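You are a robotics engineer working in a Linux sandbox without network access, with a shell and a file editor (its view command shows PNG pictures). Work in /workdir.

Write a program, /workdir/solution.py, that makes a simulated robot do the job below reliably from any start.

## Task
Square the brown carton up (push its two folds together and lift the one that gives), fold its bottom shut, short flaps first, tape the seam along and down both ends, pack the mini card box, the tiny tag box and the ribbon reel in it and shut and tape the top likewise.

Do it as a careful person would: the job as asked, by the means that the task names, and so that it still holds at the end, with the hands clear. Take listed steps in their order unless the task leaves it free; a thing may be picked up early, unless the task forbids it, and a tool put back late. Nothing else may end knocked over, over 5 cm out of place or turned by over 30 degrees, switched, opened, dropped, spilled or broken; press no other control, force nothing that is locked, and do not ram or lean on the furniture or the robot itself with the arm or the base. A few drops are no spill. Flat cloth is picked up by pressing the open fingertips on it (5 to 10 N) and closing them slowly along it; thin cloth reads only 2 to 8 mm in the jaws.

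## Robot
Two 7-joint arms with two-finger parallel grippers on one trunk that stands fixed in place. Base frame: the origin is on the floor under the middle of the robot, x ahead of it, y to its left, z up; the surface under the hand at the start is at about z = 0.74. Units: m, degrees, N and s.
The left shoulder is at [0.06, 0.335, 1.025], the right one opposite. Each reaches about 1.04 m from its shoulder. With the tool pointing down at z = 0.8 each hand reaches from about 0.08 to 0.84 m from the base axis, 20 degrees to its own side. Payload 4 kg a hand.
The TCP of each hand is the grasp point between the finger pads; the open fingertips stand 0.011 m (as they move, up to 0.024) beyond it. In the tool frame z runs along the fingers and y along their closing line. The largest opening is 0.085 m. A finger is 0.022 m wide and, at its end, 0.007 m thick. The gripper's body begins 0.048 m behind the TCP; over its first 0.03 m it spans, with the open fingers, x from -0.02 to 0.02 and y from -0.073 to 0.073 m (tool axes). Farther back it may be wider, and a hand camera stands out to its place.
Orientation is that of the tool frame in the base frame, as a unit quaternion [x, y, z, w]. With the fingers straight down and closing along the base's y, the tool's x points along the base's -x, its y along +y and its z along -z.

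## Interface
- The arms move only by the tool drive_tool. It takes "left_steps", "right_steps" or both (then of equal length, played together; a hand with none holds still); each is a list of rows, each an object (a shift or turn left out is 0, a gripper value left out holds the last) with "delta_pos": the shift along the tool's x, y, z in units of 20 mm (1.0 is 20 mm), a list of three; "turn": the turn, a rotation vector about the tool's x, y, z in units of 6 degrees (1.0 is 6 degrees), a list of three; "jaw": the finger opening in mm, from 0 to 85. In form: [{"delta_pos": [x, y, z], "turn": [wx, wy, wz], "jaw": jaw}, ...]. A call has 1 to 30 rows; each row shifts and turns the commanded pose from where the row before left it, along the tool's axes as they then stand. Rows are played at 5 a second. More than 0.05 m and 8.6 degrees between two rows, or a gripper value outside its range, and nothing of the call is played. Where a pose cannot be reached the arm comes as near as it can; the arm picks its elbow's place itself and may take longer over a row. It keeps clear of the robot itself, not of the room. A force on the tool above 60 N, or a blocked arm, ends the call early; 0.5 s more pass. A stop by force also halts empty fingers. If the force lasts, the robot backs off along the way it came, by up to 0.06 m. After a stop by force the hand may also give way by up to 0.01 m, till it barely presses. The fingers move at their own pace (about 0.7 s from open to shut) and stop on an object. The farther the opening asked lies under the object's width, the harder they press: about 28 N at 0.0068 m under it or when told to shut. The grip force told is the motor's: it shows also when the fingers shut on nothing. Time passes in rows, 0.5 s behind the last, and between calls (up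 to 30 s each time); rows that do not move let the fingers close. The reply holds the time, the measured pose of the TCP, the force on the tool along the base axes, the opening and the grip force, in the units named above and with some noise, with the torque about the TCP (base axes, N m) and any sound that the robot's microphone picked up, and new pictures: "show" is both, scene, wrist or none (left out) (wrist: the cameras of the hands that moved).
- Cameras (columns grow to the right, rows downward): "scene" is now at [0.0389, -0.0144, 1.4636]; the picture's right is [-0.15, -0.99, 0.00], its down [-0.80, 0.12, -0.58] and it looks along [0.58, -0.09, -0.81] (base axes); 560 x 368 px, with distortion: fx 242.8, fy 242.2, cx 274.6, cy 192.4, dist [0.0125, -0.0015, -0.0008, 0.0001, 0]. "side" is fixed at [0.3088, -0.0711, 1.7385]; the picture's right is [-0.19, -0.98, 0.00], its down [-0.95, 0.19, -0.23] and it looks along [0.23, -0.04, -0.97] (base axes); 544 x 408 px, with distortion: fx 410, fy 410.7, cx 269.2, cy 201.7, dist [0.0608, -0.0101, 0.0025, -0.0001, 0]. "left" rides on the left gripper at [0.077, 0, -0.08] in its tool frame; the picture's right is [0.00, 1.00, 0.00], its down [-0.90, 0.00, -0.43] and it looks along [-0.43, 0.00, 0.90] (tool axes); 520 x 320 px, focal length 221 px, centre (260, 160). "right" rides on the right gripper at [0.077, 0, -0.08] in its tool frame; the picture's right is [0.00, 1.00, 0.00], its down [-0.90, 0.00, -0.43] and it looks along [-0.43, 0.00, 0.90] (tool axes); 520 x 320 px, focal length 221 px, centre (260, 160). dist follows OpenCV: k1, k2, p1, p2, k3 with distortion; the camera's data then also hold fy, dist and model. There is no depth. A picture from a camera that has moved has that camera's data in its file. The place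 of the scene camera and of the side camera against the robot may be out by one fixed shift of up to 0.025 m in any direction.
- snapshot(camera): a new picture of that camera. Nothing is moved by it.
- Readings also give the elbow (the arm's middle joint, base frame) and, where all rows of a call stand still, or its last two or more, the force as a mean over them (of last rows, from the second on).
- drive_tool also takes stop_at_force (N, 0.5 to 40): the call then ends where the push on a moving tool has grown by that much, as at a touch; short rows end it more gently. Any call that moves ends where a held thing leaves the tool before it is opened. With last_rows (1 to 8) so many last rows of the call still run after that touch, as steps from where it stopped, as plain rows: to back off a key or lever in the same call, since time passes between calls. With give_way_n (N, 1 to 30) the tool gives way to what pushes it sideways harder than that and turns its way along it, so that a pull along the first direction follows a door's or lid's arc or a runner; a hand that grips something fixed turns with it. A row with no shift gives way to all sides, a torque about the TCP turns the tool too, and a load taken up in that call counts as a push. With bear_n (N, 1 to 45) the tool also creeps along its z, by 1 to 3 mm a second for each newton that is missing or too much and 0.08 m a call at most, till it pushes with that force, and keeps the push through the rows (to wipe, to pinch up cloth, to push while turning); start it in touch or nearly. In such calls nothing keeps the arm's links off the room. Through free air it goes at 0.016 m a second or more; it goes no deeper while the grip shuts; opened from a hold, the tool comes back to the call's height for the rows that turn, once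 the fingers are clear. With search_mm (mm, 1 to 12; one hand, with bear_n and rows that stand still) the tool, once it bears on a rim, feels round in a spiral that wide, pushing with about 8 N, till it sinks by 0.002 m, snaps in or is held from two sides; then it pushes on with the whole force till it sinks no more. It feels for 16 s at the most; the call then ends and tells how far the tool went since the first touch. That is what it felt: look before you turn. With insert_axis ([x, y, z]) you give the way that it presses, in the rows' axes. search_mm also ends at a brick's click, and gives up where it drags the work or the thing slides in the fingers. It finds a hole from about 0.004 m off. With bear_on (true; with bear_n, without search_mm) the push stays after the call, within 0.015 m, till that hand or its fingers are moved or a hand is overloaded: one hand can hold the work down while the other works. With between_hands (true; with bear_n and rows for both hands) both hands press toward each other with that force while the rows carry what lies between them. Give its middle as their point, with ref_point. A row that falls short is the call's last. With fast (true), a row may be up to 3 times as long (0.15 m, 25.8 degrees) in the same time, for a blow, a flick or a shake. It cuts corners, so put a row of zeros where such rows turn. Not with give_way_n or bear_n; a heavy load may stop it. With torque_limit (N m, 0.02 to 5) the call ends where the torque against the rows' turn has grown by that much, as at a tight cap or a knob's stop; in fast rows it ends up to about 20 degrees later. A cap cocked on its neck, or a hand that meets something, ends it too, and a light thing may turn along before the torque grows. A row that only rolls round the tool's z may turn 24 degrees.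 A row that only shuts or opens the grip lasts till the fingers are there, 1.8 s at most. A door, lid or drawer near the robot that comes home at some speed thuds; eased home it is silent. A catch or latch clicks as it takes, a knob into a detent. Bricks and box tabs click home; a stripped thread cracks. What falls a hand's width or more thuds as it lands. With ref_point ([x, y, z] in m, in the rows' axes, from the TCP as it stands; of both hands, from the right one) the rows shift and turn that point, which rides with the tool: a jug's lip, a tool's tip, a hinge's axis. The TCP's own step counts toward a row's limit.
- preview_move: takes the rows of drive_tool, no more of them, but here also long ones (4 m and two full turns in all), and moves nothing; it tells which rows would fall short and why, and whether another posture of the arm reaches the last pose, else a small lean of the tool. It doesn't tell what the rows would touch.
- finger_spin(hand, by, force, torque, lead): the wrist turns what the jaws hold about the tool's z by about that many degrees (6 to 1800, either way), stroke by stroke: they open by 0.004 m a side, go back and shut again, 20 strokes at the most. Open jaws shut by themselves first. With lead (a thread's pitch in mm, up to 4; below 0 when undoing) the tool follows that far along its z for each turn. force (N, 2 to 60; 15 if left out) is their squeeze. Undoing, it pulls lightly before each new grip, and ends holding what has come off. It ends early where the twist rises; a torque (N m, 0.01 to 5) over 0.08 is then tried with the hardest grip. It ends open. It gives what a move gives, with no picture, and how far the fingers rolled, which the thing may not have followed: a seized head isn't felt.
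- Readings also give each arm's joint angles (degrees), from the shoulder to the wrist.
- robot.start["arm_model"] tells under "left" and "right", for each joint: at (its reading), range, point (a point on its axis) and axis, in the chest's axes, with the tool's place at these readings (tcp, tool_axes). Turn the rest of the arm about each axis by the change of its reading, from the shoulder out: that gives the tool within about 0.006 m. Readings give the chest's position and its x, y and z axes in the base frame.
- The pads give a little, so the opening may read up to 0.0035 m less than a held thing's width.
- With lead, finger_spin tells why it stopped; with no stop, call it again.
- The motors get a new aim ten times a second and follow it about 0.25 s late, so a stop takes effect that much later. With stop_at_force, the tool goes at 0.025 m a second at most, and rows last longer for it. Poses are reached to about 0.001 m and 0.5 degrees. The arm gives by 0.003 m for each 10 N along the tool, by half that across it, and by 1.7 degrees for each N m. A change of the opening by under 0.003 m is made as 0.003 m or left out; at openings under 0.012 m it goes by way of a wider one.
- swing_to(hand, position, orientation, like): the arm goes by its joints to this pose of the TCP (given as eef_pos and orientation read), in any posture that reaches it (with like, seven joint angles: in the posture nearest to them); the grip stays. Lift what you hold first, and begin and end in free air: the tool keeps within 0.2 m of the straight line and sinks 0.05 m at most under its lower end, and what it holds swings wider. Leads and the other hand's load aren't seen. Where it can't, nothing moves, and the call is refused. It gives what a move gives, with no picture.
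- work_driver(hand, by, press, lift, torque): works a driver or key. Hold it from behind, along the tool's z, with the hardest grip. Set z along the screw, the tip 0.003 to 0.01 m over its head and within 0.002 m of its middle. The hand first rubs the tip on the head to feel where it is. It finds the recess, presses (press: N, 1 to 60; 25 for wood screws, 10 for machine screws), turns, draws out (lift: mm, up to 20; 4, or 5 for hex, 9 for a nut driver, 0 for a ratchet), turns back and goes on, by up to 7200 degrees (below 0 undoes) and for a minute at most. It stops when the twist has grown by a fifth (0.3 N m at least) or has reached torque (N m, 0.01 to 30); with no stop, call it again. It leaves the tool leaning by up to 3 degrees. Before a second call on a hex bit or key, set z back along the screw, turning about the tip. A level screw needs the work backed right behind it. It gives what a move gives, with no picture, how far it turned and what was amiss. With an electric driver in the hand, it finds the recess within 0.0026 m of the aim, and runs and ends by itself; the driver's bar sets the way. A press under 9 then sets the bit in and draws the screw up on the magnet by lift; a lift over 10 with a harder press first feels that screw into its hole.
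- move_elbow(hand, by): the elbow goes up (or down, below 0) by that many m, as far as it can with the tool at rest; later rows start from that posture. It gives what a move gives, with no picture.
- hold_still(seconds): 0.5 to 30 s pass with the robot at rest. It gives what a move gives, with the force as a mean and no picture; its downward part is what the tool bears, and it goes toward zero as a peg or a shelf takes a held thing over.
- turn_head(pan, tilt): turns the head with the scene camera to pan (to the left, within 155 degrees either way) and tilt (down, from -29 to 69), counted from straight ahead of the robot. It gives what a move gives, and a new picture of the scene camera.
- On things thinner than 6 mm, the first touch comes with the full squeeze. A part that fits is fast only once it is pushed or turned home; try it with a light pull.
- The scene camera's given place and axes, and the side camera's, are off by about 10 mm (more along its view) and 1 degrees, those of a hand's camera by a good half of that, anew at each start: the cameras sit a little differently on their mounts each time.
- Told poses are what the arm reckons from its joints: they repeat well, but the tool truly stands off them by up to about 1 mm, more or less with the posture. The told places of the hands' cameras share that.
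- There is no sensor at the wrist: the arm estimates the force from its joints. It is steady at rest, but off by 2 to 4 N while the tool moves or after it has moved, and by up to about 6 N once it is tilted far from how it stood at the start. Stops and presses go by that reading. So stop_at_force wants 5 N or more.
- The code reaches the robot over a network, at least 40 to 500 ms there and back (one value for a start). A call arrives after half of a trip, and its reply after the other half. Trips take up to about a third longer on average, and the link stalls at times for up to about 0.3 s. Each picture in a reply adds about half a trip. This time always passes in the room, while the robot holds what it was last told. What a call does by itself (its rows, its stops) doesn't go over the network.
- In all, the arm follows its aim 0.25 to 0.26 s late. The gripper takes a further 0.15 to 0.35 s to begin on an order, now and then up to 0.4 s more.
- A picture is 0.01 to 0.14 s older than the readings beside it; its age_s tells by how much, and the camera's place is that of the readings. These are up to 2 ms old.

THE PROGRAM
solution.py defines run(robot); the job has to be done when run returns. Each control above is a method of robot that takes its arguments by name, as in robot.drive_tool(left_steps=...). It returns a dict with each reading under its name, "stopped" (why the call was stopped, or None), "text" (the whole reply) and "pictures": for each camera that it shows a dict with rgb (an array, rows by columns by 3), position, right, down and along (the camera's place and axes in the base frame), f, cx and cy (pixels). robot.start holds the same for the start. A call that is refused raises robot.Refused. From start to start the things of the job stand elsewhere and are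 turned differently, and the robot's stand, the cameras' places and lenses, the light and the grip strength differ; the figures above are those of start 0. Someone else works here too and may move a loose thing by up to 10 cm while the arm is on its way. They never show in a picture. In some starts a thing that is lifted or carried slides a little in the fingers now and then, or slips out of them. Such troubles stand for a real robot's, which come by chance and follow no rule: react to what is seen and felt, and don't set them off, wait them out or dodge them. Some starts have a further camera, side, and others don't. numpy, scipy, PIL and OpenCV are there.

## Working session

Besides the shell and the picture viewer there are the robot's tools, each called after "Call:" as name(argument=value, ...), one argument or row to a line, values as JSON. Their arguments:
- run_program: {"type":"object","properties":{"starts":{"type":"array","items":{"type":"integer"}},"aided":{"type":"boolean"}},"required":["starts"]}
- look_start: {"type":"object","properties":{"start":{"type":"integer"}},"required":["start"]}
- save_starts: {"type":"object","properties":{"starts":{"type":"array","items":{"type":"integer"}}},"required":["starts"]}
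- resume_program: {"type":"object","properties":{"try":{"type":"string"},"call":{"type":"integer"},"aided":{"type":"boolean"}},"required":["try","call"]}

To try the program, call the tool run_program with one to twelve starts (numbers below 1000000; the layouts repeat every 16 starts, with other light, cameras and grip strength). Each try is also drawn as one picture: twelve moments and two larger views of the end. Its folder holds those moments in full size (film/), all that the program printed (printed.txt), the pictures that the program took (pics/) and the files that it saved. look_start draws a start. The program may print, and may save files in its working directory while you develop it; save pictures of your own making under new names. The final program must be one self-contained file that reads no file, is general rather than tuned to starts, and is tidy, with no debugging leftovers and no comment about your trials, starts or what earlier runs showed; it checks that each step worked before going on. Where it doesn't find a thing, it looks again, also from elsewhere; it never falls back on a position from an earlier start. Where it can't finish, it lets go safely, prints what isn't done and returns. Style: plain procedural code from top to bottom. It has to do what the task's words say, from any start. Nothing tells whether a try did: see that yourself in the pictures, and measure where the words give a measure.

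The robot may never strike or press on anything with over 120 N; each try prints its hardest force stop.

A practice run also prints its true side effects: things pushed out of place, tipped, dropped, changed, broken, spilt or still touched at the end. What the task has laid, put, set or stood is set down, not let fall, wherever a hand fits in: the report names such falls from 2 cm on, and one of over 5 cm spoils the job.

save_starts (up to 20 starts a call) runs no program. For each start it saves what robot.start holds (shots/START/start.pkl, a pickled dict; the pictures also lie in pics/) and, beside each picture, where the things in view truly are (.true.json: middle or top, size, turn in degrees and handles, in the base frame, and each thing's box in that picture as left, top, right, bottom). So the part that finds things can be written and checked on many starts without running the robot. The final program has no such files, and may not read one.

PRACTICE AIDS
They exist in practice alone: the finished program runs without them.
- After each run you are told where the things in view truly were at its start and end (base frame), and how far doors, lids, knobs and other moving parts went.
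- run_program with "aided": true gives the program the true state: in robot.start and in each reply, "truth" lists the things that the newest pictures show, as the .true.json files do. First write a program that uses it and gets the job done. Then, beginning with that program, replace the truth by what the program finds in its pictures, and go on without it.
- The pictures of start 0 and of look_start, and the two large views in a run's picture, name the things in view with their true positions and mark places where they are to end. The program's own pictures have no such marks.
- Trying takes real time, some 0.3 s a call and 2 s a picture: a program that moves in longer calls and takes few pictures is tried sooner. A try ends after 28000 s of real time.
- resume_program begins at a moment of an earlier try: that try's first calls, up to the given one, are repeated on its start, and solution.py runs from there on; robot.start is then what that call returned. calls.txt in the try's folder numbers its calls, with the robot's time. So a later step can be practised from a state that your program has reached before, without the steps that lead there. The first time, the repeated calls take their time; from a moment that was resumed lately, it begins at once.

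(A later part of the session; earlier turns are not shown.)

View /workdir/runs/067_start503/film.png

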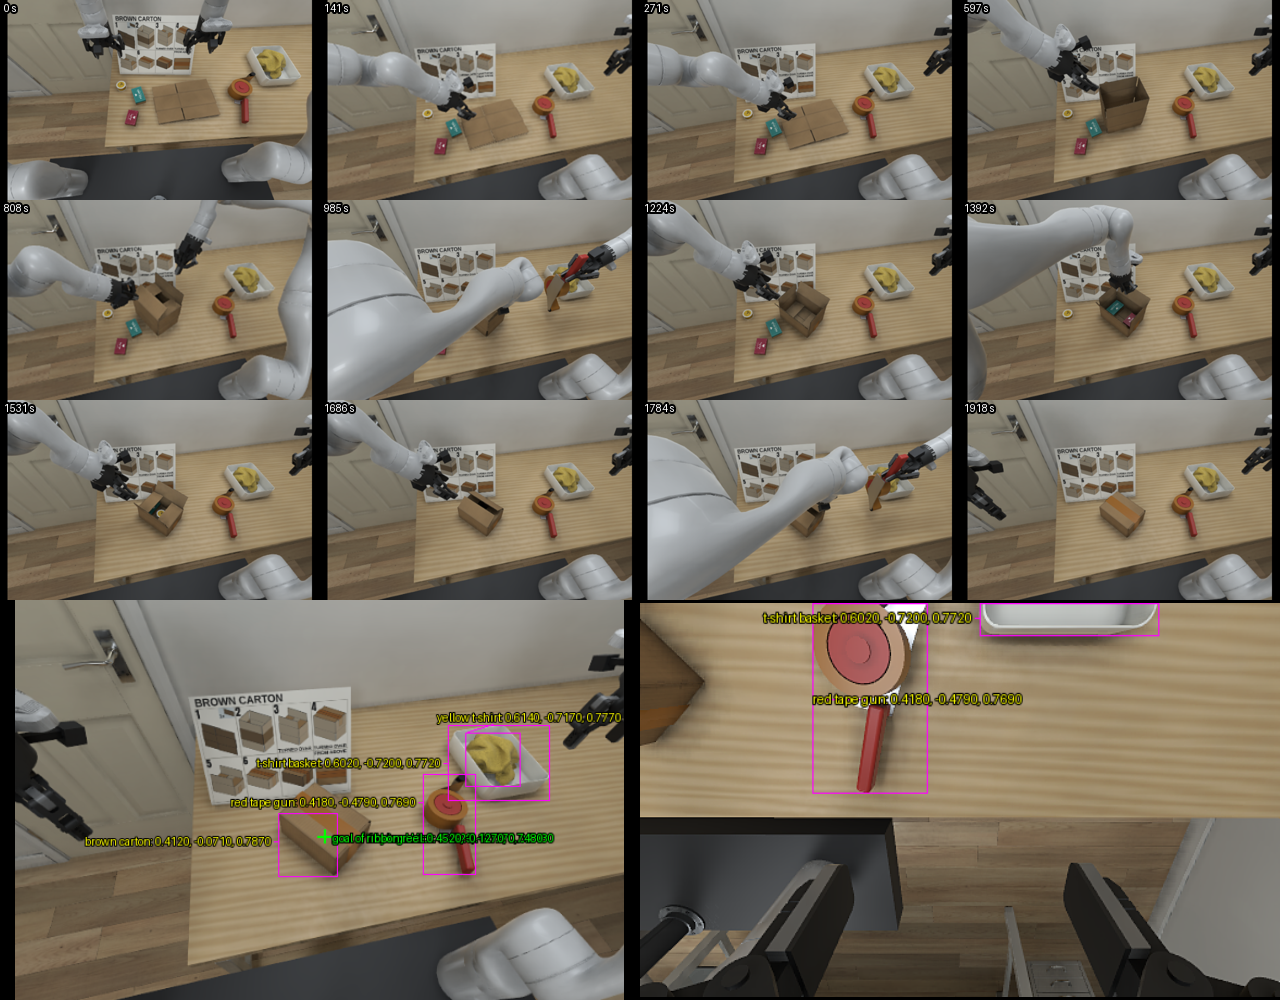

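Call:
run_program(
  starts=[528,531,532,536,543,529,530,533,534,535,538,540],
  aided=false,
)

```text
start 528: the program ran to its end; ended at 1329 s after 446 calls; force stops 0; side effects: none; picture: runs/068_start528/film.png
truly, at the start (base frame, m): brown carton middle [0.481, -0.077, 0.742], turned -83.0 degrees; mini card box middle [0.633, 0.079, 0.756], turned 9.0 degrees; brown carton inside top [0.442, -0.082, 0.811], turned -83.0 degrees; tiny tag box middle [0.503, 0.1, 0.754], turned 144.0 degrees; ribbon reel middle [0.764, 0.078, 0.753], turned -167.0 degrees; brown carton back bottom flap middle [0.417, -0.22, 0.75], turned to 0.0 degrees (shut 90.0, open 0.0); brown carton back wall middle [0.497, -0.211, 0.75], turned to 178.0 degrees (shut 90.0, open 0.0); brown carton front bottom flap middle [0.401, -0.086, 0.742], turned to 0.0 degrees (shut 90.0, open 0.0); brown carton left bottom flap middle [0.402, -0.059, 0.748], turned to 0.0 degrees (shut 90.0, open 0.0); brown carton left wall middle [0.478, -0.05, 0.748], turned to 2.0 degrees (shut 90.0, open 0.0); brown carton back top flap middle [0.576, -0.202, 0.75], turned to 0.0 degrees (shut 90.0, open 0.0); brown carton front top flap middle [0.56, -0.068, 0.742], turned to 0.0 degrees (shut 90.0, open 0.0); brown carton left top flap middle [0.553, -0.041, 0.748], turned to 0.0 degrees (shut 90.0, open 0.0)
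truly, at the end (base frame, m): brown carton middle [0.469, -0.147, 0.787], turned 26.0 degrees; mini card box middle [0.565, -0.189, 0.763], turned 116.0 degrees; brown carton inside top [0.5, -0.209, 0.748], turned 26.0 degrees; tiny tag box middle [0.444, -0.243, 0.761], turned 118.0 degrees; ribbon reel middle [0.504, -0.216, 0.757], turned 175.0 degrees; red tape gun middle [0.549, -0.523, 0.769], turned 7.0 degrees
truly, parts that move: brown carton back bottom flap turns from 90 (shut) to 0 (open) degrees: 0 at the start, -0.4 to 90.4 on the way, 90 at the end; brown carton back wall turns from 90 (shut) to 0 (open) degrees: 178 at the start, 45 to 178 on the way, 91.6 at the end; brown carton front bottom flap turns from 90 (shut) to 0 (open) degrees: 0 at the start, -1.5 to 90.4 on the way, 90 at the end; brown carton left bottom flap turns from 90 (shut) to 0 (open) degrees: 0 at the start, 0 to 141.4 on the way, 89.7 at the end; brown carton left wall turns from 90 (shut) to 0 (open) degrees: 2 at the start, 2 to 135 on the way, 88.4 at the end; brown carton back top flap turns from 90 (shut) to 0 (open) degrees: 0 at the start, -51.1 to 90.3 on the way, 90.2 at the end; brown carton front top flap turns from 90 (shut) to 0 (open) degrees: 0 at the start, -45.2 to 90.4 on the way, 90.4 at the end; brown carton left top flap turns from 90 (shut) to 0 (open) degrees: 0 at the start, 0 to 141 on the way, 90 at the end

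start 531: the program ran to its end; ended at 1602 s after 497 calls; force stops 0; side effects: none; picture: runs/068_start531/film.png
truly, at the start (base frame, m): brown carton middle [0.522, -0.14, 0.742], turned -103.0 degrees; mini card box middle [0.583, 0.125, 0.756], turned -124.0 degrees; brown carton inside top [0.483, -0.132, 0.811], turned -103.0 degrees; tiny tag box middle [0.589, 0.014, 0.754], turned 173.0 degrees; ribbon reel middle [0.68, 0.147, 0.753], turned 22.0 degrees; brown carton back wall middle [0.492, -0.272, 0.75], turned to 178.0 degrees (shut 90.0, open 0.0); brown carton back bottom flap middle [0.414, -0.254, 0.75], turned to 0.0 degrees (shut 90.0, open 0.0); brown carton back top flap middle [0.57, -0.29, 0.75], turned to 0.0 degrees (shut 90.0, open 0.0); brown carton left wall middle [0.528, -0.113, 0.748], turned to 2.0 degrees (shut 90.0, open 0.0); brown carton front bottom flap middle [0.444, -0.122, 0.742], turned to 0.0 degrees (shut 90.0, open 0.0); brown carton left bottom flap middle [0.454, -0.096, 0.748], turned to 0.0 degrees (shut 90.0, open 0.0); brown carton front top flap middle [0.6, -0.158, 0.742], turned to 0.0 degrees (shut 90.0, open 0.0); brown carton left top flap middle [0.602, -0.13, 0.748], turned to 0.0 degrees (shut 90.0, open 0.0); red tape gun middle [0.511, -0.479, 0.769], turned 0.0 degrees; carton leaflet middle [0.836, -0.19, 0.873], turned -90.0 degrees
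truly, at the end (base frame, m): brown carton middle [0.469, -0.142, 0.787], turned 25.0 degrees; mini card box middle [0.562, -0.186, 0.763], turned -65.0 degrees; brown carton inside top [0.498, -0.205, 0.748], turned 25.0 degrees; tiny tag box middle [0.444, -0.242, 0.761], turned -66.0 degrees; ribbon reel middle [0.502, -0.214, 0.756], turned -1.0 degrees; red tape gun middle [0.514, -0.479, 0.769], turned 1.0 degrees
truly, parts that move: brown carton back wall turns from 90 (shut) to 0 (open) degrees: 178 at the start, 45 to 178 on the way, 90.8 at the end; brown carton back bottom flap turns from 90 (shut) to 0 (open) degrees: 0 at the start, -0.7 to 90.4 on the way, 90 at the end; brown carton back top flap turns from 90 (shut) to 0 (open) degrees: 0 at the start, -50.1 to 90.3 on the way, 90.2 at the end; brown carton left wall turns from 90 (shut) to 0 (open) degrees: 2 at the start, 2 to 135 on the way, 89.2 at the end; brown carton front bottom flap turns from 90 (shut) to 0 (open) degrees: 0 at the start, -1.5 to 90.4 on the way, 90 at the end; brown carton left bottom flap turns from 90 (shut) to 0 (open) degrees: 0 at the start, 0 to 137.5 on the way, 89.7 at the end; brown carton front top flap turns from 90 (shut) to 0 (open) degrees: 0 at the start, -44.9 to 90.4 on the way, 90.4 at the end; brown carton left top flap turns from 90 (shut) to 0 (open) degrees: 0 at the start, 0 to 140.9 on the way, 90 at the end
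pack: the mini card box has been moved
tape_seam: the tape gun has slipped out of the fingers

start 532: the program ran to its end; ended at 1934 s after 639 calls; force stops 0; side effects: none; picture: runs/068_start532/film.png
truly, at the start (base frame, m): brown carton middle [0.496, -0.151, 0.742], turned -90.0 degrees; mini card box middle [0.635, 0.071, 0.756], turned 21.0 degrees; brown carton inside top [0.456, -0.151, 0.811], turned -90.0 degrees; tiny tag box middle [0.327, 0.001, 0.754], turned -179.0 degrees; ribbon reel middle [0.493, 0.04, 0.753], turned -120.0 degrees; brown carton back bottom flap middle [0.416, -0.286, 0.75], turned to 0.0 degrees (shut 90.0, open 0.0); brown carton back wall middle [0.496, -0.286, 0.75], turned to 178.0 degrees (shut 90.0, open 0.0); brown carton back top flap middle [0.576, -0.286, 0.75], turned to 0.0 degrees (shut 90.0, open 0.0); red tape gun middle [0.448, -0.507, 0.769], turned 23.0 degrees; brown carton front bottom flap middle [0.416, -0.151, 0.742], turned to 0.0 degrees (shut 90.0, open 0.0); brown carton left bottom flap middle [0.419, -0.123, 0.748], turned to 0.0 degrees (shut 90.0, open 0.0); brown carton left wall middle [0.496, -0.123, 0.748], turned to 2.0 degrees (shut 90.0, open 0.0); brown carton left top flap middle [0.572, -0.123, 0.748], turned to 0.0 degrees (shut 90.0, open 0.0); brown carton front top flap middle [0.576, -0.151, 0.742], turned to 0.0 degrees (shut 90.0, open 0.0)
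truly, at the end (base frame, m): brown carton middle [0.461, -0.142, 0.787], turned 24.0 degrees; mini card box middle [0.553, -0.187, 0.763], turned 113.0 degrees; brown carton inside top [0.489, -0.206, 0.748], turned 24.0 degrees; tiny tag box middle [0.434, -0.243, 0.761], turned -67.0 degrees; ribbon reel middle [0.493, -0.215, 0.756], turned -140.0 degrees; red tape gun middle [0.456, -0.509, 0.769], turned 24.0 degrees
truly, parts that move: brown carton back bottom flap turns from 90 (shut) to 0 (open) degrees: 0 at the start, -1.4 to 90.4 on the way, 90 at the end; brown carton back wall turns from 90 (shut) to 0 (open) degrees: 178 at the start, 45 to 178 on the way, 90.9 at the end; brown carton back top flap turns from 90 (shut) to 0 (open) degrees: 0 at the start, -50.1 to 90.3 on the way, 90.2 at the end; brown carton front bottom flap turns from 90 (shut) to 0 (open) degrees: 0 at the start, -1.5 to 90.4 on the way, 90 at the end; brown carton left bottom flap turns from 90 (shut) to 0 (open) degrees: 0 at the start, 0 to 139.7 on the way, 89.7 at the end; brown carton left wall turns from 90 (shut) to 0 (open) degrees: 2 at the start, 2 to 135 on the way, 89.1 at the end; brown carton left top flap turns from 90 (shut) to 0 (open) degrees: 0 at the start, 0 to 140.8 on the way, 90 at the end; brown carton front top flap turns from 90 (shut) to 0 (open) degrees: 0 at the start, -45.1 to 90.4 on the way, 90.4 at the end
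tape_seam: the tape gun has slipped out of the fingers
return_gun: the tape gun has slipped out of the fingers
pack: the tiny tag box has slipped out of the fingers

start 536: the program ran to its end; ended at 1449 s after 463 calls; force stops 0; side effects: none; picture: runs/068_start536/film.png
truly, at the start (base frame, m): brown carton middle [0.427, 0.005, 0.742], turned -97.0 degrees; mini card box middle [0.566, 0.169, 0.756], turned -73.0 degrees; brown carton inside top [0.388, 0.01, 0.811], turned -97.0 degrees; tiny tag box middle [0.295, 0.215, 0.754], turned 57.0 degrees; ribbon reel middle [0.29, 0.118, 0.753], turned -162.0 degrees; brown carton back top flap middle [0.49, -0.139, 0.75], turned to 0.0 degrees (shut 90.0, open 0.0); brown carton front top flap middle [0.506, -0.005, 0.742], turned to 0.0 degrees (shut 90.0, open 0.0); brown carton left top flap middle [0.506, 0.023, 0.748], turned to 0.0 degrees (shut 90.0, open 0.0); brown carton back wall middle [0.411, -0.129, 0.75], turned to 178.0 degrees (shut 90.0, open 0.0); brown carton left wall middle [0.43, 0.032, 0.748], turned to 2.0 degrees (shut 90.0, open 0.0); brown carton back bottom flap middle [0.331, -0.12, 0.75], turned to 0.0 degrees (shut 90.0, open 0.0); carton leaflet middle [0.82, -0.036, 0.873], turned -78.0 degrees; red tape gun middle [0.497, -0.329, 0.769], turned 17.0 degrees; brown carton left bottom flap middle [0.355, 0.041, 0.748], turned to 0.0 degrees (shut 90.0, open 0.0); brown carton front bottom flap middle [0.347, 0.014, 0.742], turned to 0.0 degrees (shut 90.0, open 0.0)
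truly, at the end (base frame, m): brown carton middle [0.432, -0.069, 0.787], turned 34.0 degrees; mini card box middle [0.531, -0.098, 0.763], turned -55.0 degrees; brown carton inside top [0.471, -0.126, 0.748], turned 34.0 degrees; tiny tag box middle [0.421, -0.17, 0.761], turned 127.0 degrees; ribbon reel middle [0.475, -0.134, 0.757], turned -83.0 degrees; yellow t-shirt middle [0.664, -0.667, 0.777], its own corners (two of the hem, then the upper outer ends) [[0.678, -0.716, 0.745], [0.618, -0.698, 0.746], [0.577, -0.669, 0.745], [0.677, -0.632, 0.746]], the middle of its top edge [0.618, -0.685, 0.791], 18% lying open; t-shirt basket middle [0.652, -0.67, 0.772], turned 0.0 degrees
truly, parts that move: brown carton back top flap turns from 90 (shut) to 0 (open) degrees: 0 at the start, -52.6 to 90.4 on the way, 90.2 at the end; brown carton front top flap turns from 90 (shut) to 0 (open) degrees: 0 at the start, -45.1 to 90.4 on the way, 90.4 at the end; brown carton left top flap turns from 90 (shut) to 0 (open) degrees: 0 at the start, 0 to 141.1 on the way, 90 at the end; brown carton back wall turns from 90 (shut) to 0 (open) degrees: 178 at the start, 45 to 178 on the way, 91.2 at the end; brown carton left wall turns from 90 (shut) to 0 (open) degrees: 2 at the start, 2 to 135 on the way, 88.8 at the end; brown carton back bottom flap turns from 90 (shut) to 0 (open) degrees: 0 at the start, -0.9 to 90.4 on the way, 90 at the end; brown carton left bottom flap turns from 90 (shut) to 0 (open) degrees: 0 at the start, 0 to 139.6 on the way, 89.7 at the end; brown carton front bottom flap turns from 90 (shut) to 0 (open) degrees: 0 at the start, -1.5 to 90.5 on the way, 90 at the end

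start 543: the program ran to its end; ended at 1423 s after 467 calls; force stops 0; side effects: none; picture: runs/068_start543/film.png
truly, at the start (base frame, m): brown carton middle [0.502, -0.161, 0.742], turned -112.0 degrees; mini card box middle [0.484, 0.086, 0.756], turned 90.0 degrees; brown carton inside top [0.465, -0.146, 0.811], turned -112.0 degrees; tiny tag box middle [0.373, 0.076, 0.754], turned -65.0 degrees; ribbon reel middle [0.676, 0.113, 0.753], turned 144.0 degrees; brown carton back wall middle [0.45, -0.286, 0.75], turned to 178.0 degrees (shut 90.0, open 0.0); brown carton back top flap middle [0.524, -0.316, 0.75], turned to 0.0 degrees (shut 90.0, open 0.0); brown carton back bottom flap middle [0.376, -0.255, 0.75], turned to 0.0 degrees (shut 90.0, open 0.0); brown carton front top flap middle [0.576, -0.191, 0.742], turned to 0.0 degrees (shut 90.0, open 0.0); brown carton left wall middle [0.512, -0.135, 0.748], turned to 2.0 degrees (shut 90.0, open 0.0); red tape gun middle [0.485, -0.491, 0.769], turned -8.0 degrees; brown carton front bottom flap middle [0.428, -0.13, 0.742], turned to 0.0 degrees (shut 90.0, open 0.0); brown carton left top flap middle [0.583, -0.164, 0.748], turned to 0.0 degrees (shut 90.0, open 0.0); brown carton left bottom flap middle [0.442, -0.106, 0.748], turned to 0.0 degrees (shut 90.0, open 0.0)
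truly, at the end (base frame, m): brown carton middle [0.462, -0.138, 0.787], turned 25.0 degrees; mini card box middle [0.556, -0.178, 0.763], turned 116.0 degrees; brown carton inside top [0.491, -0.201, 0.748], turned 25.0 degrees; tiny tag box middle [0.435, -0.236, 0.761], turned -61.0 degrees; ribbon reel middle [0.496, -0.209, 0.757], turned 123.0 degrees; red tape gun middle [0.49, -0.489, 0.769], turned -7.0 degrees
truly, parts that move: brown carton back wall turns from 90 (shut) to 0 (open) degrees: 178 at the start, 45 to 178 on the way, 91.6 at the end; brown carton back top flap turns from 90 (shut) to 0 (open) degrees: 0 at the start, -50.6 to 90.3 on the way, 90.2 at the end; brown carton back bottom flap turns from 90 (shut) to 0 (open) degrees: 0 at the start, -1.5 to 90.4 on the way, 90 at the end; brown carton front top flap turns from 90 (shut) to 0 (open) degrees: 0 at the start, -43.6 to 90.4 on the way, 90.4 at the end; brown carton left wall turns from 90 (shut) to 0 (open) degrees: 2 at the start, 2 to 135 on the way, 88.4 at the end; brown carton front bottom flap turns from 90 (shut) to 0 (open) degrees: 0 at the start, -1.5 to 90.4 on the way, 90 at the end; brown carton left top flap turns from 90 (shut) to 0 (open) degrees: 0 at the start, 0 to 140.8 on the way, 90 at the end; brown carton left bottom flap turns from 90 (shut) to 0 (open) degrees: 0 at the start, 0 to 148.6 on the way, 89.7 at the end

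start 529: the program ran to its end; ended at 1428 s after 444 calls; force stops 0; side effects: none; picture: runs/068_start529/film.png
truly, at the start (base frame, m): brown carton middle [0.572, -0.017, 0.742], turned -87.0 degrees; mini card box middle [0.491, 0.164, 0.756], turned 138.0 degrees; brown carton inside top [0.532, -0.019, 0.811], turned -87.0 degrees; tiny tag box middle [0.384, 0.0, 0.754], turned 97.0 degrees; ribbon reel middle [0.677, 0.122, 0.753], turned 163.0 degrees; brown carton back bottom flap middle [0.499, -0.156, 0.75], turned to 0.0 degrees (shut 90.0, open 0.0); brown carton back wall middle [0.579, -0.151, 0.75], turned to 178.0 degrees (shut 90.0, open 0.0); brown carton back top flap middle [0.659, -0.147, 0.75], turned to 0.0 degrees (shut 90.0, open 0.0); brown carton front bottom flap middle [0.492, -0.021, 0.742], turned to 0.0 degrees (shut 90.0, open 0.0); brown carton left bottom flap middle [0.494, 0.007, 0.748], turned to 0.0 degrees (shut 90.0, open 0.0); brown carton left wall middle [0.57, 0.011, 0.748], turned to 2.0 degrees (shut 90.0, open 0.0); red tape gun middle [0.539, -0.456, 0.769], turned -25.0 degrees; brown carton front top flap middle [0.652, -0.012, 0.742], turned to 0.0 degrees (shut 90.0, open 0.0); brown carton left top flap middle [0.647, 0.015, 0.748], turned to 0.0 degrees (shut 90.0, open 0.0); carton leaflet middle [0.872, -0.04, 0.873], turned -103.0 degrees
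truly, at the end (base frame, m): brown carton middle [0.458, -0.14, 0.787], turned 26.0 degrees; mini card box middle [0.551, -0.181, 0.763], turned 116.0 degrees; brown carton inside top [0.488, -0.202, 0.748], turned 26.0 degrees; tiny tag box middle [0.432, -0.239, 0.761], turned 116.0 degrees; ribbon reel middle [0.493, -0.211, 0.756], turned 143.0 degrees; red tape gun middle [0.546, -0.458, 0.769], turned -24.0 degrees
truly, parts that move: brown carton back bottom flap turns from 90 (shut) to 0 (open) degrees: 0 at the start, -0.8 to 90.4 on the way, 90 at the end; brown carton back wall turns from 90 (shut) to 0 (open) degrees: 178 at the start, 45 to 178 on the way, 91.4 at the end; brown carton back top flap turns from 90 (shut) to 0 (open) degrees: 0 at the start, -50.6 to 90.3 on the way, 90.2 at the end; brown carton front bottom flap turns from 90 (shut) to 0 (open) degrees: 0 at the start, -1.5 to 90.4 on the way, 90 at the end; brown carton left bottom flap turns from 90 (shut) to 0 (open) degrees: 0 at the start, 0 to 143.4 on the way, 89.7 at the end; brown carton left wall turns from 90 (shut) to 0 (open) degrees: 2 at the start, 2 to 135 on the way, 88.6 at the end; brown carton front top flap turns from 90 (shut) to 0 (open) degrees: 0 at the start, -43.7 to 90.4 on the way, 90.4 at the end; brown carton left top flap turns from 90 (shut) to 0 (open) degrees: 0 at the start, 0 to 140.8 on the way, 90 at the end

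start 530: the program ran to its end; ended at 394 s after 124 calls; force stops 0; side effects: none; picture: runs/068_start530/film.png
truly, at the start (base frame, m): brown carton middle [0.425, -0.061, 0.742], turned -102.0 degrees; mini card box middle [0.477, 0.156, 0.756], turned -95.0 degrees; brown carton inside top [0.387, -0.053, 0.811], turned -102.0 degrees; tiny tag box middle [0.382, 0.114, 0.754], turned 128.0 degrees; ribbon reel middle [0.593, 0.057, 0.753], turned -128.0 degrees; brown carton back wall middle [0.398, -0.193, 0.75], turned to 178.0 degrees (shut 90.0, open 0.0); brown carton back top flap middle [0.477, -0.209, 0.75], turned to 0.0 degrees (shut 90.0, open 0.0); brown carton back bottom flap middle [0.32, -0.177, 0.75], turned to 0.0 degrees (shut 90.0, open 0.0); brown carton left wall middle [0.431, -0.034, 0.748], turned to 2.0 degrees (shut 90.0, open 0.0); brown carton front top flap middle [0.504, -0.077, 0.742], turned to 0.0 degrees (shut 90.0, open 0.0); brown carton left top flap middle [0.506, -0.049, 0.748], turned to 0.0 degrees (shut 90.0, open 0.0); brown carton front bottom flap middle [0.347, -0.045, 0.742], turned to 0.0 degrees (shut 90.0, open 0.0); brown carton left bottom flap middle [0.356, -0.018, 0.748], turned to 0.0 degrees (shut 90.0, open 0.0); red tape gun middle [0.462, -0.389, 0.769], turned 16.0 degrees; carton leaflet middle [0.793, -0.14, 0.873], turned -88.0 degrees
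truly, at the end (base frame, m): mini card box middle [0.477, 0.156, 0.756], turned -95.0 degrees; brown carton inside top [0.387, -0.053, 0.811], turned -102.0 degrees; tiny tag box middle [0.382, 0.114, 0.754], turned 128.0 degrees; ribbon reel middle [0.593, 0.057, 0.753], turned -128.0 degrees; red tape gun middle [0.462, -0.389, 0.769], turned 16.0 degrees
truly, parts that move: brown carton back wall turns from 90 (shut) to 0 (open) degrees: 178 at the start, 178 to 178 on the way, 178 at the end; brown carton back top flap turns from 90 (shut) to 0 (open) degrees: 0 at the start, 0 to 0 on the way, 0 at the end; brown carton back bottom flap turns from 90 (shut) to 0 (open) degrees: 0 at the start, 0 to 0 on the way, 0 at the end; brown carton left wall turns from 90 (shut) to 0 (open) degrees: 2 at the start, 2 to 2 on the way, 2 at the end; brown carton front top flap turns from 90 (shut) to 0 (open) degrees: 0 at the start, 0 to 0 on the way, 0 at the end; brown carton left top flap turns from 90 (shut) to 0 (open) degrees: 0 at the start, 0 to 0 on the way, 0 at the end; brown carton front bottom flap turns from 90 (shut) to 0 (open) degrees: 0 at the start, 0 to 0 on the way, 0 at the end; brown carton left bottom flap turns from 90 (shut) to 0 (open) degrees: 0 at the start, 0 to 0 on the way, 0 at the end
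survey: the flat carton can't be made out
survey: the flat carton can't be made out
survey: the flat carton can't be made out
survey: the flat carton can't be made out
Given up: the things on the table can't be made out. Not done: square the carton up, shut and tape its bottom, pack the three things, shut and tape its top.

start 533: the program ran to its end; ended at 3621 s after 1134 calls; force stops 0; side effects: none; picture: runs/068_start533/film.png
truly, at the start (base frame, m): brown carton middle [0.559, -0.2, 0.742], turned -96.0 degrees; mini card box middle [0.574, 0.035, 0.756], turned 119.0 degrees; brown carton inside top [0.519, -0.195, 0.811], turned -96.0 degrees; tiny tag box middle [0.694, 0.056, 0.754], turned -52.0 degrees; ribbon reel middle [0.376, -0.049, 0.753], turned -87.0 degrees; brown carton back wall middle [0.545, -0.334, 0.75], turned to 178.0 degrees (shut 90.0, open 0.0); brown carton back bottom flap middle [0.465, -0.325, 0.75], turned to 0.0 degrees (shut 90.0, open 0.0); brown carton back top flap middle [0.624, -0.342, 0.75], turned to 0.0 degrees (shut 90.0, open 0.0); red tape gun middle [0.552, -0.499, 0.769], turned -16.0 degrees; brown carton front bottom flap middle [0.479, -0.191, 0.742], turned to 0.0 degrees (shut 90.0, open 0.0); brown carton left wall middle [0.562, -0.172, 0.748], turned to 2.0 degrees (shut 90.0, open 0.0); brown carton left bottom flap middle [0.486, -0.164, 0.748], turned to 0.0 degrees (shut 90.0, open 0.0); brown carton front top flap middle [0.638, -0.208, 0.742], turned to 0.0 degrees (shut 90.0, open 0.0); brown carton left top flap middle [0.637, -0.18, 0.748], turned to 0.0 degrees (shut 90.0, open 0.0)
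truly, at the end (base frame, m): brown carton middle [0.455, -0.14, 0.787], turned 27.0 degrees; mini card box middle [0.552, -0.179, 0.763], turned 118.0 degrees; brown carton inside top [0.486, -0.202, 0.748], turned 27.0 degrees; tiny tag box middle [0.432, -0.239, 0.761], turned -62.0 degrees; ribbon reel middle [0.493, -0.209, 0.756], turned -108.0 degrees
truly, parts that move: brown carton back wall turns from 90 (shut) to 0 (open) degrees: 178 at the start, 45 to 178 on the way, 91.6 at the end; brown carton back bottom flap turns from 90 (shut) to 0 (open) degrees: 0 at the start, -1.5 to 90.5 on the way, 90 at the end; brown carton back top flap turns from 90 (shut) to 0 (open) degrees: 0 at the start, -51.8 to 90.4 on the way, 90.2 at the end; brown carton front bottom flap turns from 90 (shut) to 0 (open) degrees: 0 at the start, -1.5 to 90.4 on the way, 90 at the end; brown carton left wall turns from 90 (shut) to 0 (open) degrees: 2 at the start, 2 to 135 on the way, 88.4 at the end; brown carton left bottom flap turns from 90 (shut) to 0 (open) degrees: 0 at the start, 0 to 143.1 on the way, 89.7 at the end; brown carton front top flap turns from 90 (shut) to 0 (open) degrees: 0 at the start, -43.7 to 90.4 on the way, 90.3 at the end; brown carton left top flap turns from 90 (shut) to 0 (open) degrees: 0 at the start, 0 to 140.8 on the way, 90 at the end
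pack: the tiny tag box has been moved
tape_seam: the tape gun has slipped out of the fingers
tape_seam: the tape gun doesn't come to lie as it should
tape_seam: the tape gun doesn't come to lie as it should
tape_seam: the tape gun doesn't come to lie as it should
tape_seam: the tape gun doesn't come to lie as it should
tape_seam: the tape gun doesn't come to lie as it should
tape_seam: the tape gun has slipped out of the fingers
Given up: tape_seam failed 7 times. Not done: shut and tape its top.

start 534: the program ran to its end; ended at 1393 s after 460 calls; force stops 0; side effects: none; picture: runs/068_start534/film.png
truly, at the start (base frame, m): brown carton middle [0.523, -0.221, 0.742], turned -106.0 degrees; mini card box middle [0.501, 0.018, 0.756], turned 145.0 degrees; brown carton inside top [0.485, -0.21, 0.811], turned -106.0 degrees; tiny tag box middle [0.38, -0.046, 0.754], turned 50.0 degrees; ribbon reel middle [0.638, -0.084, 0.753], turned 81.0 degrees; brown carton back wall middle [0.486, -0.351, 0.75], turned to 178.0 degrees (shut 90.0, open 0.0); brown carton back bottom flap middle [0.409, -0.329, 0.75], turned to 0.0 degrees (shut 90.0, open 0.0); brown carton back top flap middle [0.563, -0.373, 0.75], turned to 0.0 degrees (shut 90.0, open 0.0); brown carton left bottom flap middle [0.457, -0.173, 0.748], turned to 0.0 degrees (shut 90.0, open 0.0); red tape gun middle [0.612, -0.534, 0.769], turned -2.0 degrees; brown carton left wall middle [0.531, -0.194, 0.748], turned to 2.0 degrees (shut 90.0, open 0.0); brown carton front bottom flap middle [0.446, -0.199, 0.742], turned to 0.0 degrees (shut 90.0, open 0.0); brown carton front top flap middle [0.6, -0.243, 0.742], turned to 0.0 degrees (shut 90.0, open 0.0); brown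 carton left top flap middle [0.604, -0.215, 0.748], turned to 0.0 degrees (shut 90.0, open 0.0)
truly, at the end (base frame, m): brown carton middle [0.466, -0.142, 0.787], turned 26.0 degrees; mini card box middle [0.559, -0.182, 0.763], turned 117.0 degrees; brown carton inside top [0.497, -0.205, 0.748], turned 26.0 degrees; tiny tag box middle [0.443, -0.243, 0.761], turned 118.0 degrees; ribbon reel middle [0.503, -0.214, 0.756], turned 61.0 degrees; red tape gun middle [0.617, -0.535, 0.769], turned -1.0 degrees
truly, parts that move: brown carton back wall turns from 90 (shut) to 0 (open) degrees: 178 at the start, 45 to 178 on the way, 91.6 at the end; brown carton back bottom flap turns from 90 (shut) to 0 (open) degrees: 0 at the start, -1.5 to 90.4 on the way, 90 at the end; brown carton back top flap turns from 90 (shut) to 0 (open) degrees: 0 at the start, -49.4 to 90.4 on the way, 90.2 at the end; brown carton left bottom flap turns from 90 (shut) to 0 (open) degrees: 0 at the start, 0 to 147.4 on the way, 89.7 at the end; brown carton left wall turns from 90 (shut) to 0 (open) degrees: 2 at the start, 2 to 135 on the way, 88.4 at the end; brown carton front bottom flap turns from 90 (shut) to 0 (open) degrees: 0 at the start, -1.5 to 90.4 on the way, 90 at the end; brown carton front top flap turns from 90 (shut) to 0 (open) degrees: 0 at the start, -45.9 to 90.4 on the way, 90.4 at the end; brown carton left top flap turns from 90 (shut) to 0 (open) degrees: 0 at the start, 0 to 140.8 on the way, 90 at the end

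start 535: the program ran to its end; ended at 1743 s after 569 calls; force stops 0; side effects: none; picture: runs/068_start535/film.png
truly, at the start (base frame, m): brown carton middle [0.41, -0.111, 0.742], turned -85.0 degrees; mini card box middle [0.454, 0.067, 0.756], turned 16.0 degrees; brown carton inside top [0.371, -0.114, 0.811], turned -85.0 degrees; tiny tag box middle [0.328, 0.102, 0.754], turned 166.0 degrees; ribbon reel middle [0.526, 0.162, 0.753], turned -142.0 degrees; brown carton back top flap middle [0.503, -0.237, 0.75], turned to 0.0 degrees (shut 90.0, open 0.0); brown carton back wall middle [0.423, -0.245, 0.75], turned to 178.0 degrees (shut 90.0, open 0.0); brown carton back bottom flap middle [0.344, -0.252, 0.75], turned to 0.0 degrees (shut 90.0, open 0.0); brown carton front top flap middle [0.49, -0.103, 0.742], turned to 0.0 degrees (shut 90.0, open 0.0); carton leaflet middle [0.699, -0.041, 0.873], turned -94.0 degrees; brown carton left top flap middle [0.484, -0.076, 0.748], turned to 0.0 degrees (shut 90.0, open 0.0); brown carton left wall middle [0.408, -0.083, 0.748], turned to 2.0 degrees (shut 90.0, open 0.0); brown carton front bottom flap middle [0.331, -0.118, 0.742], turned to 0.0 degrees (shut 90.0, open 0.0); red tape gun middle [0.411, -0.478, 0.769], turned -19.0 degrees; brown carton left bottom flap middle [0.332, -0.09, 0.748], turned to 0.0 degrees (shut 90.0, open 0.0)
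truly, at the end (base frame, m): brown carton middle [0.413, -0.068, 0.787], turned 35.0 degrees; mini card box middle [0.512, -0.094, 0.763], turned 124.0 degrees; brown carton inside top [0.453, -0.125, 0.748], turned 35.0 degrees; tiny tag box middle [0.404, -0.169, 0.761], turned -54.0 degrees; ribbon reel middle [0.459, -0.134, 0.757], turned -153.0 degrees; red tape gun middle [0.412, -0.48, 0.769], turned -19.0 degrees; yellow t-shirt middle [0.614, -0.717, 0.777], its own corners (two of the hem, then the upper outer ends) [[0.628, -0.765, 0.745], [0.568, -0.748, 0.746], [0.527, -0.719, 0.745], [0.627, -0.682, 0.746]], the middle of its top edge [0.568, -0.735, 0.791], 18% lying open; t-shirt basket middle [0.602, -0.72, 0.772], turned 0.0 degrees
truly, parts that move: brown carton back top flap turns from 90 (shut) to 0 (open) degrees: 0 at the start, -50.4 to 90.4 on the way, 90.2 at the end; brown carton back wall turns from 90 (shut) to 0 (open) degrees: 178 at the start, 45 to 178 on the way, 90.7 at the end; brown carton back bottom flap turns from 90 (shut) to 0 (open) degrees: 0 at the start, -0.1 to 90.4 on the way, 90 at the end; brown carton front top flap turns from 90 (shut) to 0 (open) degrees: 0 at the start, -44.1 to 90.4 on the way, 90.4 at the end; brown carton left top flap turns from 90 (shut) to 0 (open) degrees: 0 at the start, 0 to 140.8 on the way, 90 at the end; brown carton left wall turns from 90 (shut) to 0 (open) degrees: 2 at the start, 2 to 135 on the way, 89.3 at the end; brown carton front bottom flap turns from 90 (shut) to 0 (open) degrees: 0 at the start, -1.5 to 90.4 on the way, 90 at the end; brown carton left bottom flap turns from 90 (shut) to 0 (open) degrees: 0 at the start, 0 to 136.1 on the way, 89.7 at the end
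tape_seam: the tape gun has slipped out of the fingers
tape_seam: the tape gun has slipped out of the fingers

start 538: the program ran to its end; ended at 1416 s after 462 calls; force stops 0; side effects: none; picture: runs/068_start538/film.png
truly, at the start (base frame, m): brown carton middle [0.35, -0.141, 0.742], turned -105.0 degrees; mini card box middle [0.457, 0.054, 0.756], turned 99.0 degrees; brown carton inside top [0.311, -0.131, 0.811], turned -105.0 degrees; tiny tag box middle [0.327, 0.035, 0.754], turned 113.0 degrees; ribbon reel middle [0.627, 0.104, 0.753], turned 5.0 degrees; carton leaflet middle [0.702, -0.199, 0.873], turned -85.0 degrees; brown carton back top flap middle [0.393, -0.291, 0.75], turned to 0.0 degrees (shut 90.0, open 0.0); brown carton front top flap middle [0.427, -0.161, 0.742], turned to 0.0 degrees (shut 90.0, open 0.0); brown carton left top flap middle [0.43, -0.133, 0.748], turned to 0.0 degrees (shut 90.0, open 0.0); brown carton back wall middle [0.316, -0.271, 0.75], turned to 178.0 degrees (shut 90.0, open 0.0); brown carton left wall middle [0.357, -0.114, 0.748], turned to 2.0 degrees (shut 90.0, open 0.0); red tape gun middle [0.402, -0.506, 0.769], turned 13.0 degrees; brown carton back bottom flap middle [0.238, -0.251, 0.75], turned to 0.0 degrees (shut 90.0, open 0.0); brown carton left bottom flap middle [0.283, -0.095, 0.748], turned to 0.0 degrees (shut 90.0, open 0.0); brown carton front bottom flap middle [0.272, -0.12, 0.742], turned to 0.0 degrees (shut 90.0, open 0.0)
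truly, at the end (base frame, m): brown carton middle [0.39, -0.075, 0.787], turned 35.0 degrees; mini card box middle [0.49, -0.098, 0.763], turned 125.0 degrees; brown carton inside top [0.43, -0.131, 0.748], turned 35.0 degrees; tiny tag box middle [0.381, -0.175, 0.761], turned 127.0 degrees; ribbon reel middle [0.436, -0.137, 0.757], turned -6.0 degrees; red tape gun middle [0.407, -0.505, 0.769], turned 12.0 degrees; yellow t-shirt middle [0.614, -0.767, 0.777], its own corners (two of the hem, then the upper outer ends) [[0.628, -0.815, 0.745], [0.568, -0.798, 0.746], [0.527, -0.769, 0.745], [0.627, -0.732, 0.746]], the middle of its top edge [0.568, -0.785, 0.791], 18% lying open; t-shirt basket middle [0.602, -0.77, 0.772], turned 0.0 degrees
truly, parts that move: brown carton back top flap turns from 90 (shut) to 0 (open) degrees: 0 at the start, -51.4 to 90.4 on the way, 90.2 at the end; brown carton front top flap turns from 90 (shut) to 0 (open) degrees: 0 at the start, -44.2 to 90.4 on the way, 90.4 at the end; brown carton left top flap turns from 90 (shut) to 0 (open) degrees: 0 at the start, 0 to 140.7 on the way, 90 at the end; brown carton back wall turns from 90 (shut) to 0 (open) degrees: 178 at the start, 45 to 178 on the way, 91.6 at the end; brown carton left wall turns from 90 (shut) to 0 (open) degrees: 2 at the start, 2 to 135 on the way, 88.4 at the end; brown carton back bottom flap turns from 90 (shut) to 0 (open) degrees: 0 at the start, -1.5 to 90.4 on the way, 90 at the end; brown carton left bottom flap turns from 90 (shut) to 0 (open) degrees: 0 at the start, 0 to 152 on the way, 89.7 at the end; brown carton front bottom flap turns from 90 (shut) to 0 (open) degrees: 0 at the start, -1.5 to 90.4 on the way, 90 at the end

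start 540: the program ran to its end; ended at 1425 s after 481 calls; force stops 0; side effects: none; picture: runs/068_start540/film.png
truly, at the start (base frame, m): brown carton middle [0.467, -0.086, 0.742], turned -20.0 degrees; mini card box middle [0.54, 0.098, 0.756], turned 113.0 degrees; brown carton inside top [0.453, -0.124, 0.811], turned -20.0 degrees; tiny tag box middle [0.347, 0.106, 0.754], turned 89.0 degrees; ribbon reel middle [0.652, 0.126, 0.753], turned 51.0 degrees; brown carton back bottom flap middle [0.565, -0.208, 0.75], turned to 0.0 degrees (shut 90.0, open 0.0); brown carton front bottom flap middle [0.439, -0.162, 0.742], turned to 0.0 degrees (shut 90.0, open 0.0); brown carton left bottom flap middle [0.414, -0.148, 0.748], turned to 0.0 degrees (shut 90.0, open 0.0); brown carton back wall middle [0.593, -0.133, 0.75], turned to 178.0 degrees (shut 90.0, open 0.0); brown carton left wall middle [0.441, -0.077, 0.748], turned to 2.0 degrees (shut 90.0, open 0.0); red tape gun middle [0.557, -0.462, 0.769], turned -17.0 degrees; brown carton back top flap middle [0.621, -0.058, 0.75], turned to 0.0 degrees (shut 90.0, open 0.0); brown carton left top flap middle [0.467, -0.005, 0.748], turned to 0.0 degrees (shut 90.0, open 0.0); brown carton front top flap middle [0.494, -0.011, 0.742], turned to 0.0 degrees (shut 90.0, open 0.0); carton leaflet middle [0.902, -0.167, 0.873], turned -75.0 degrees
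truly, at the end (base frame, m): brown carton middle [0.455, -0.145, 0.787], turned 26.0 degrees; mini card box middle [0.549, -0.186, 0.763], turned 115.0 degrees; brown carton inside top [0.485, -0.207, 0.748], turned 26.0 degrees; tiny tag box middle [0.43, -0.243, 0.761], turned 117.0 degrees; ribbon reel middle [0.491, -0.217, 0.756], turned 33.0 degrees; red tape gun middle [0.561, -0.468, 0.769], turned -15.0 degrees
truly, parts that move: brown carton back bottom flap turns from 90 (shut) to 0 (open) degrees: 0 at the start, -0.3 to 90.5 on the way, 90 at the end; brown carton front bottom flap turns from 90 (shut) to 0 (open) degrees: 0 at the start, -1.5 to 90.4 on the way, 90 at the end; brown carton left bottom flap turns from 90 (shut) to 0 (open) degrees: 0 at the start, 0 to 143.4 on the way, 89.7 at the end; brown carton back wall turns from 90 (shut) to 0 (open) degrees: 178 at the start, 45 to 178 on the way, 91.6 at the end; brown carton left wall turns from 90 (shut) to 0 (open) degrees: 2 at the start, 2 to 135 on the way, 88.4 at the end; brown carton back top flap turns from 90 (shut) to 0 (open) degrees: 0 at the start, -50.1 to 90.3 on the way, 90.2 at the end; brown carton left top flap turns from 90 (shut) to 0 (open) degrees: 0 at the start, 0 to 140.8 on the way, 90 at the end; brown carton front top flap turns from 90 (shut) to 0 (open) degrees: 0 at the start, -44.1 to 90.4 on the way, 90.4 at the end
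pack: the tiny tag box has been moved
```

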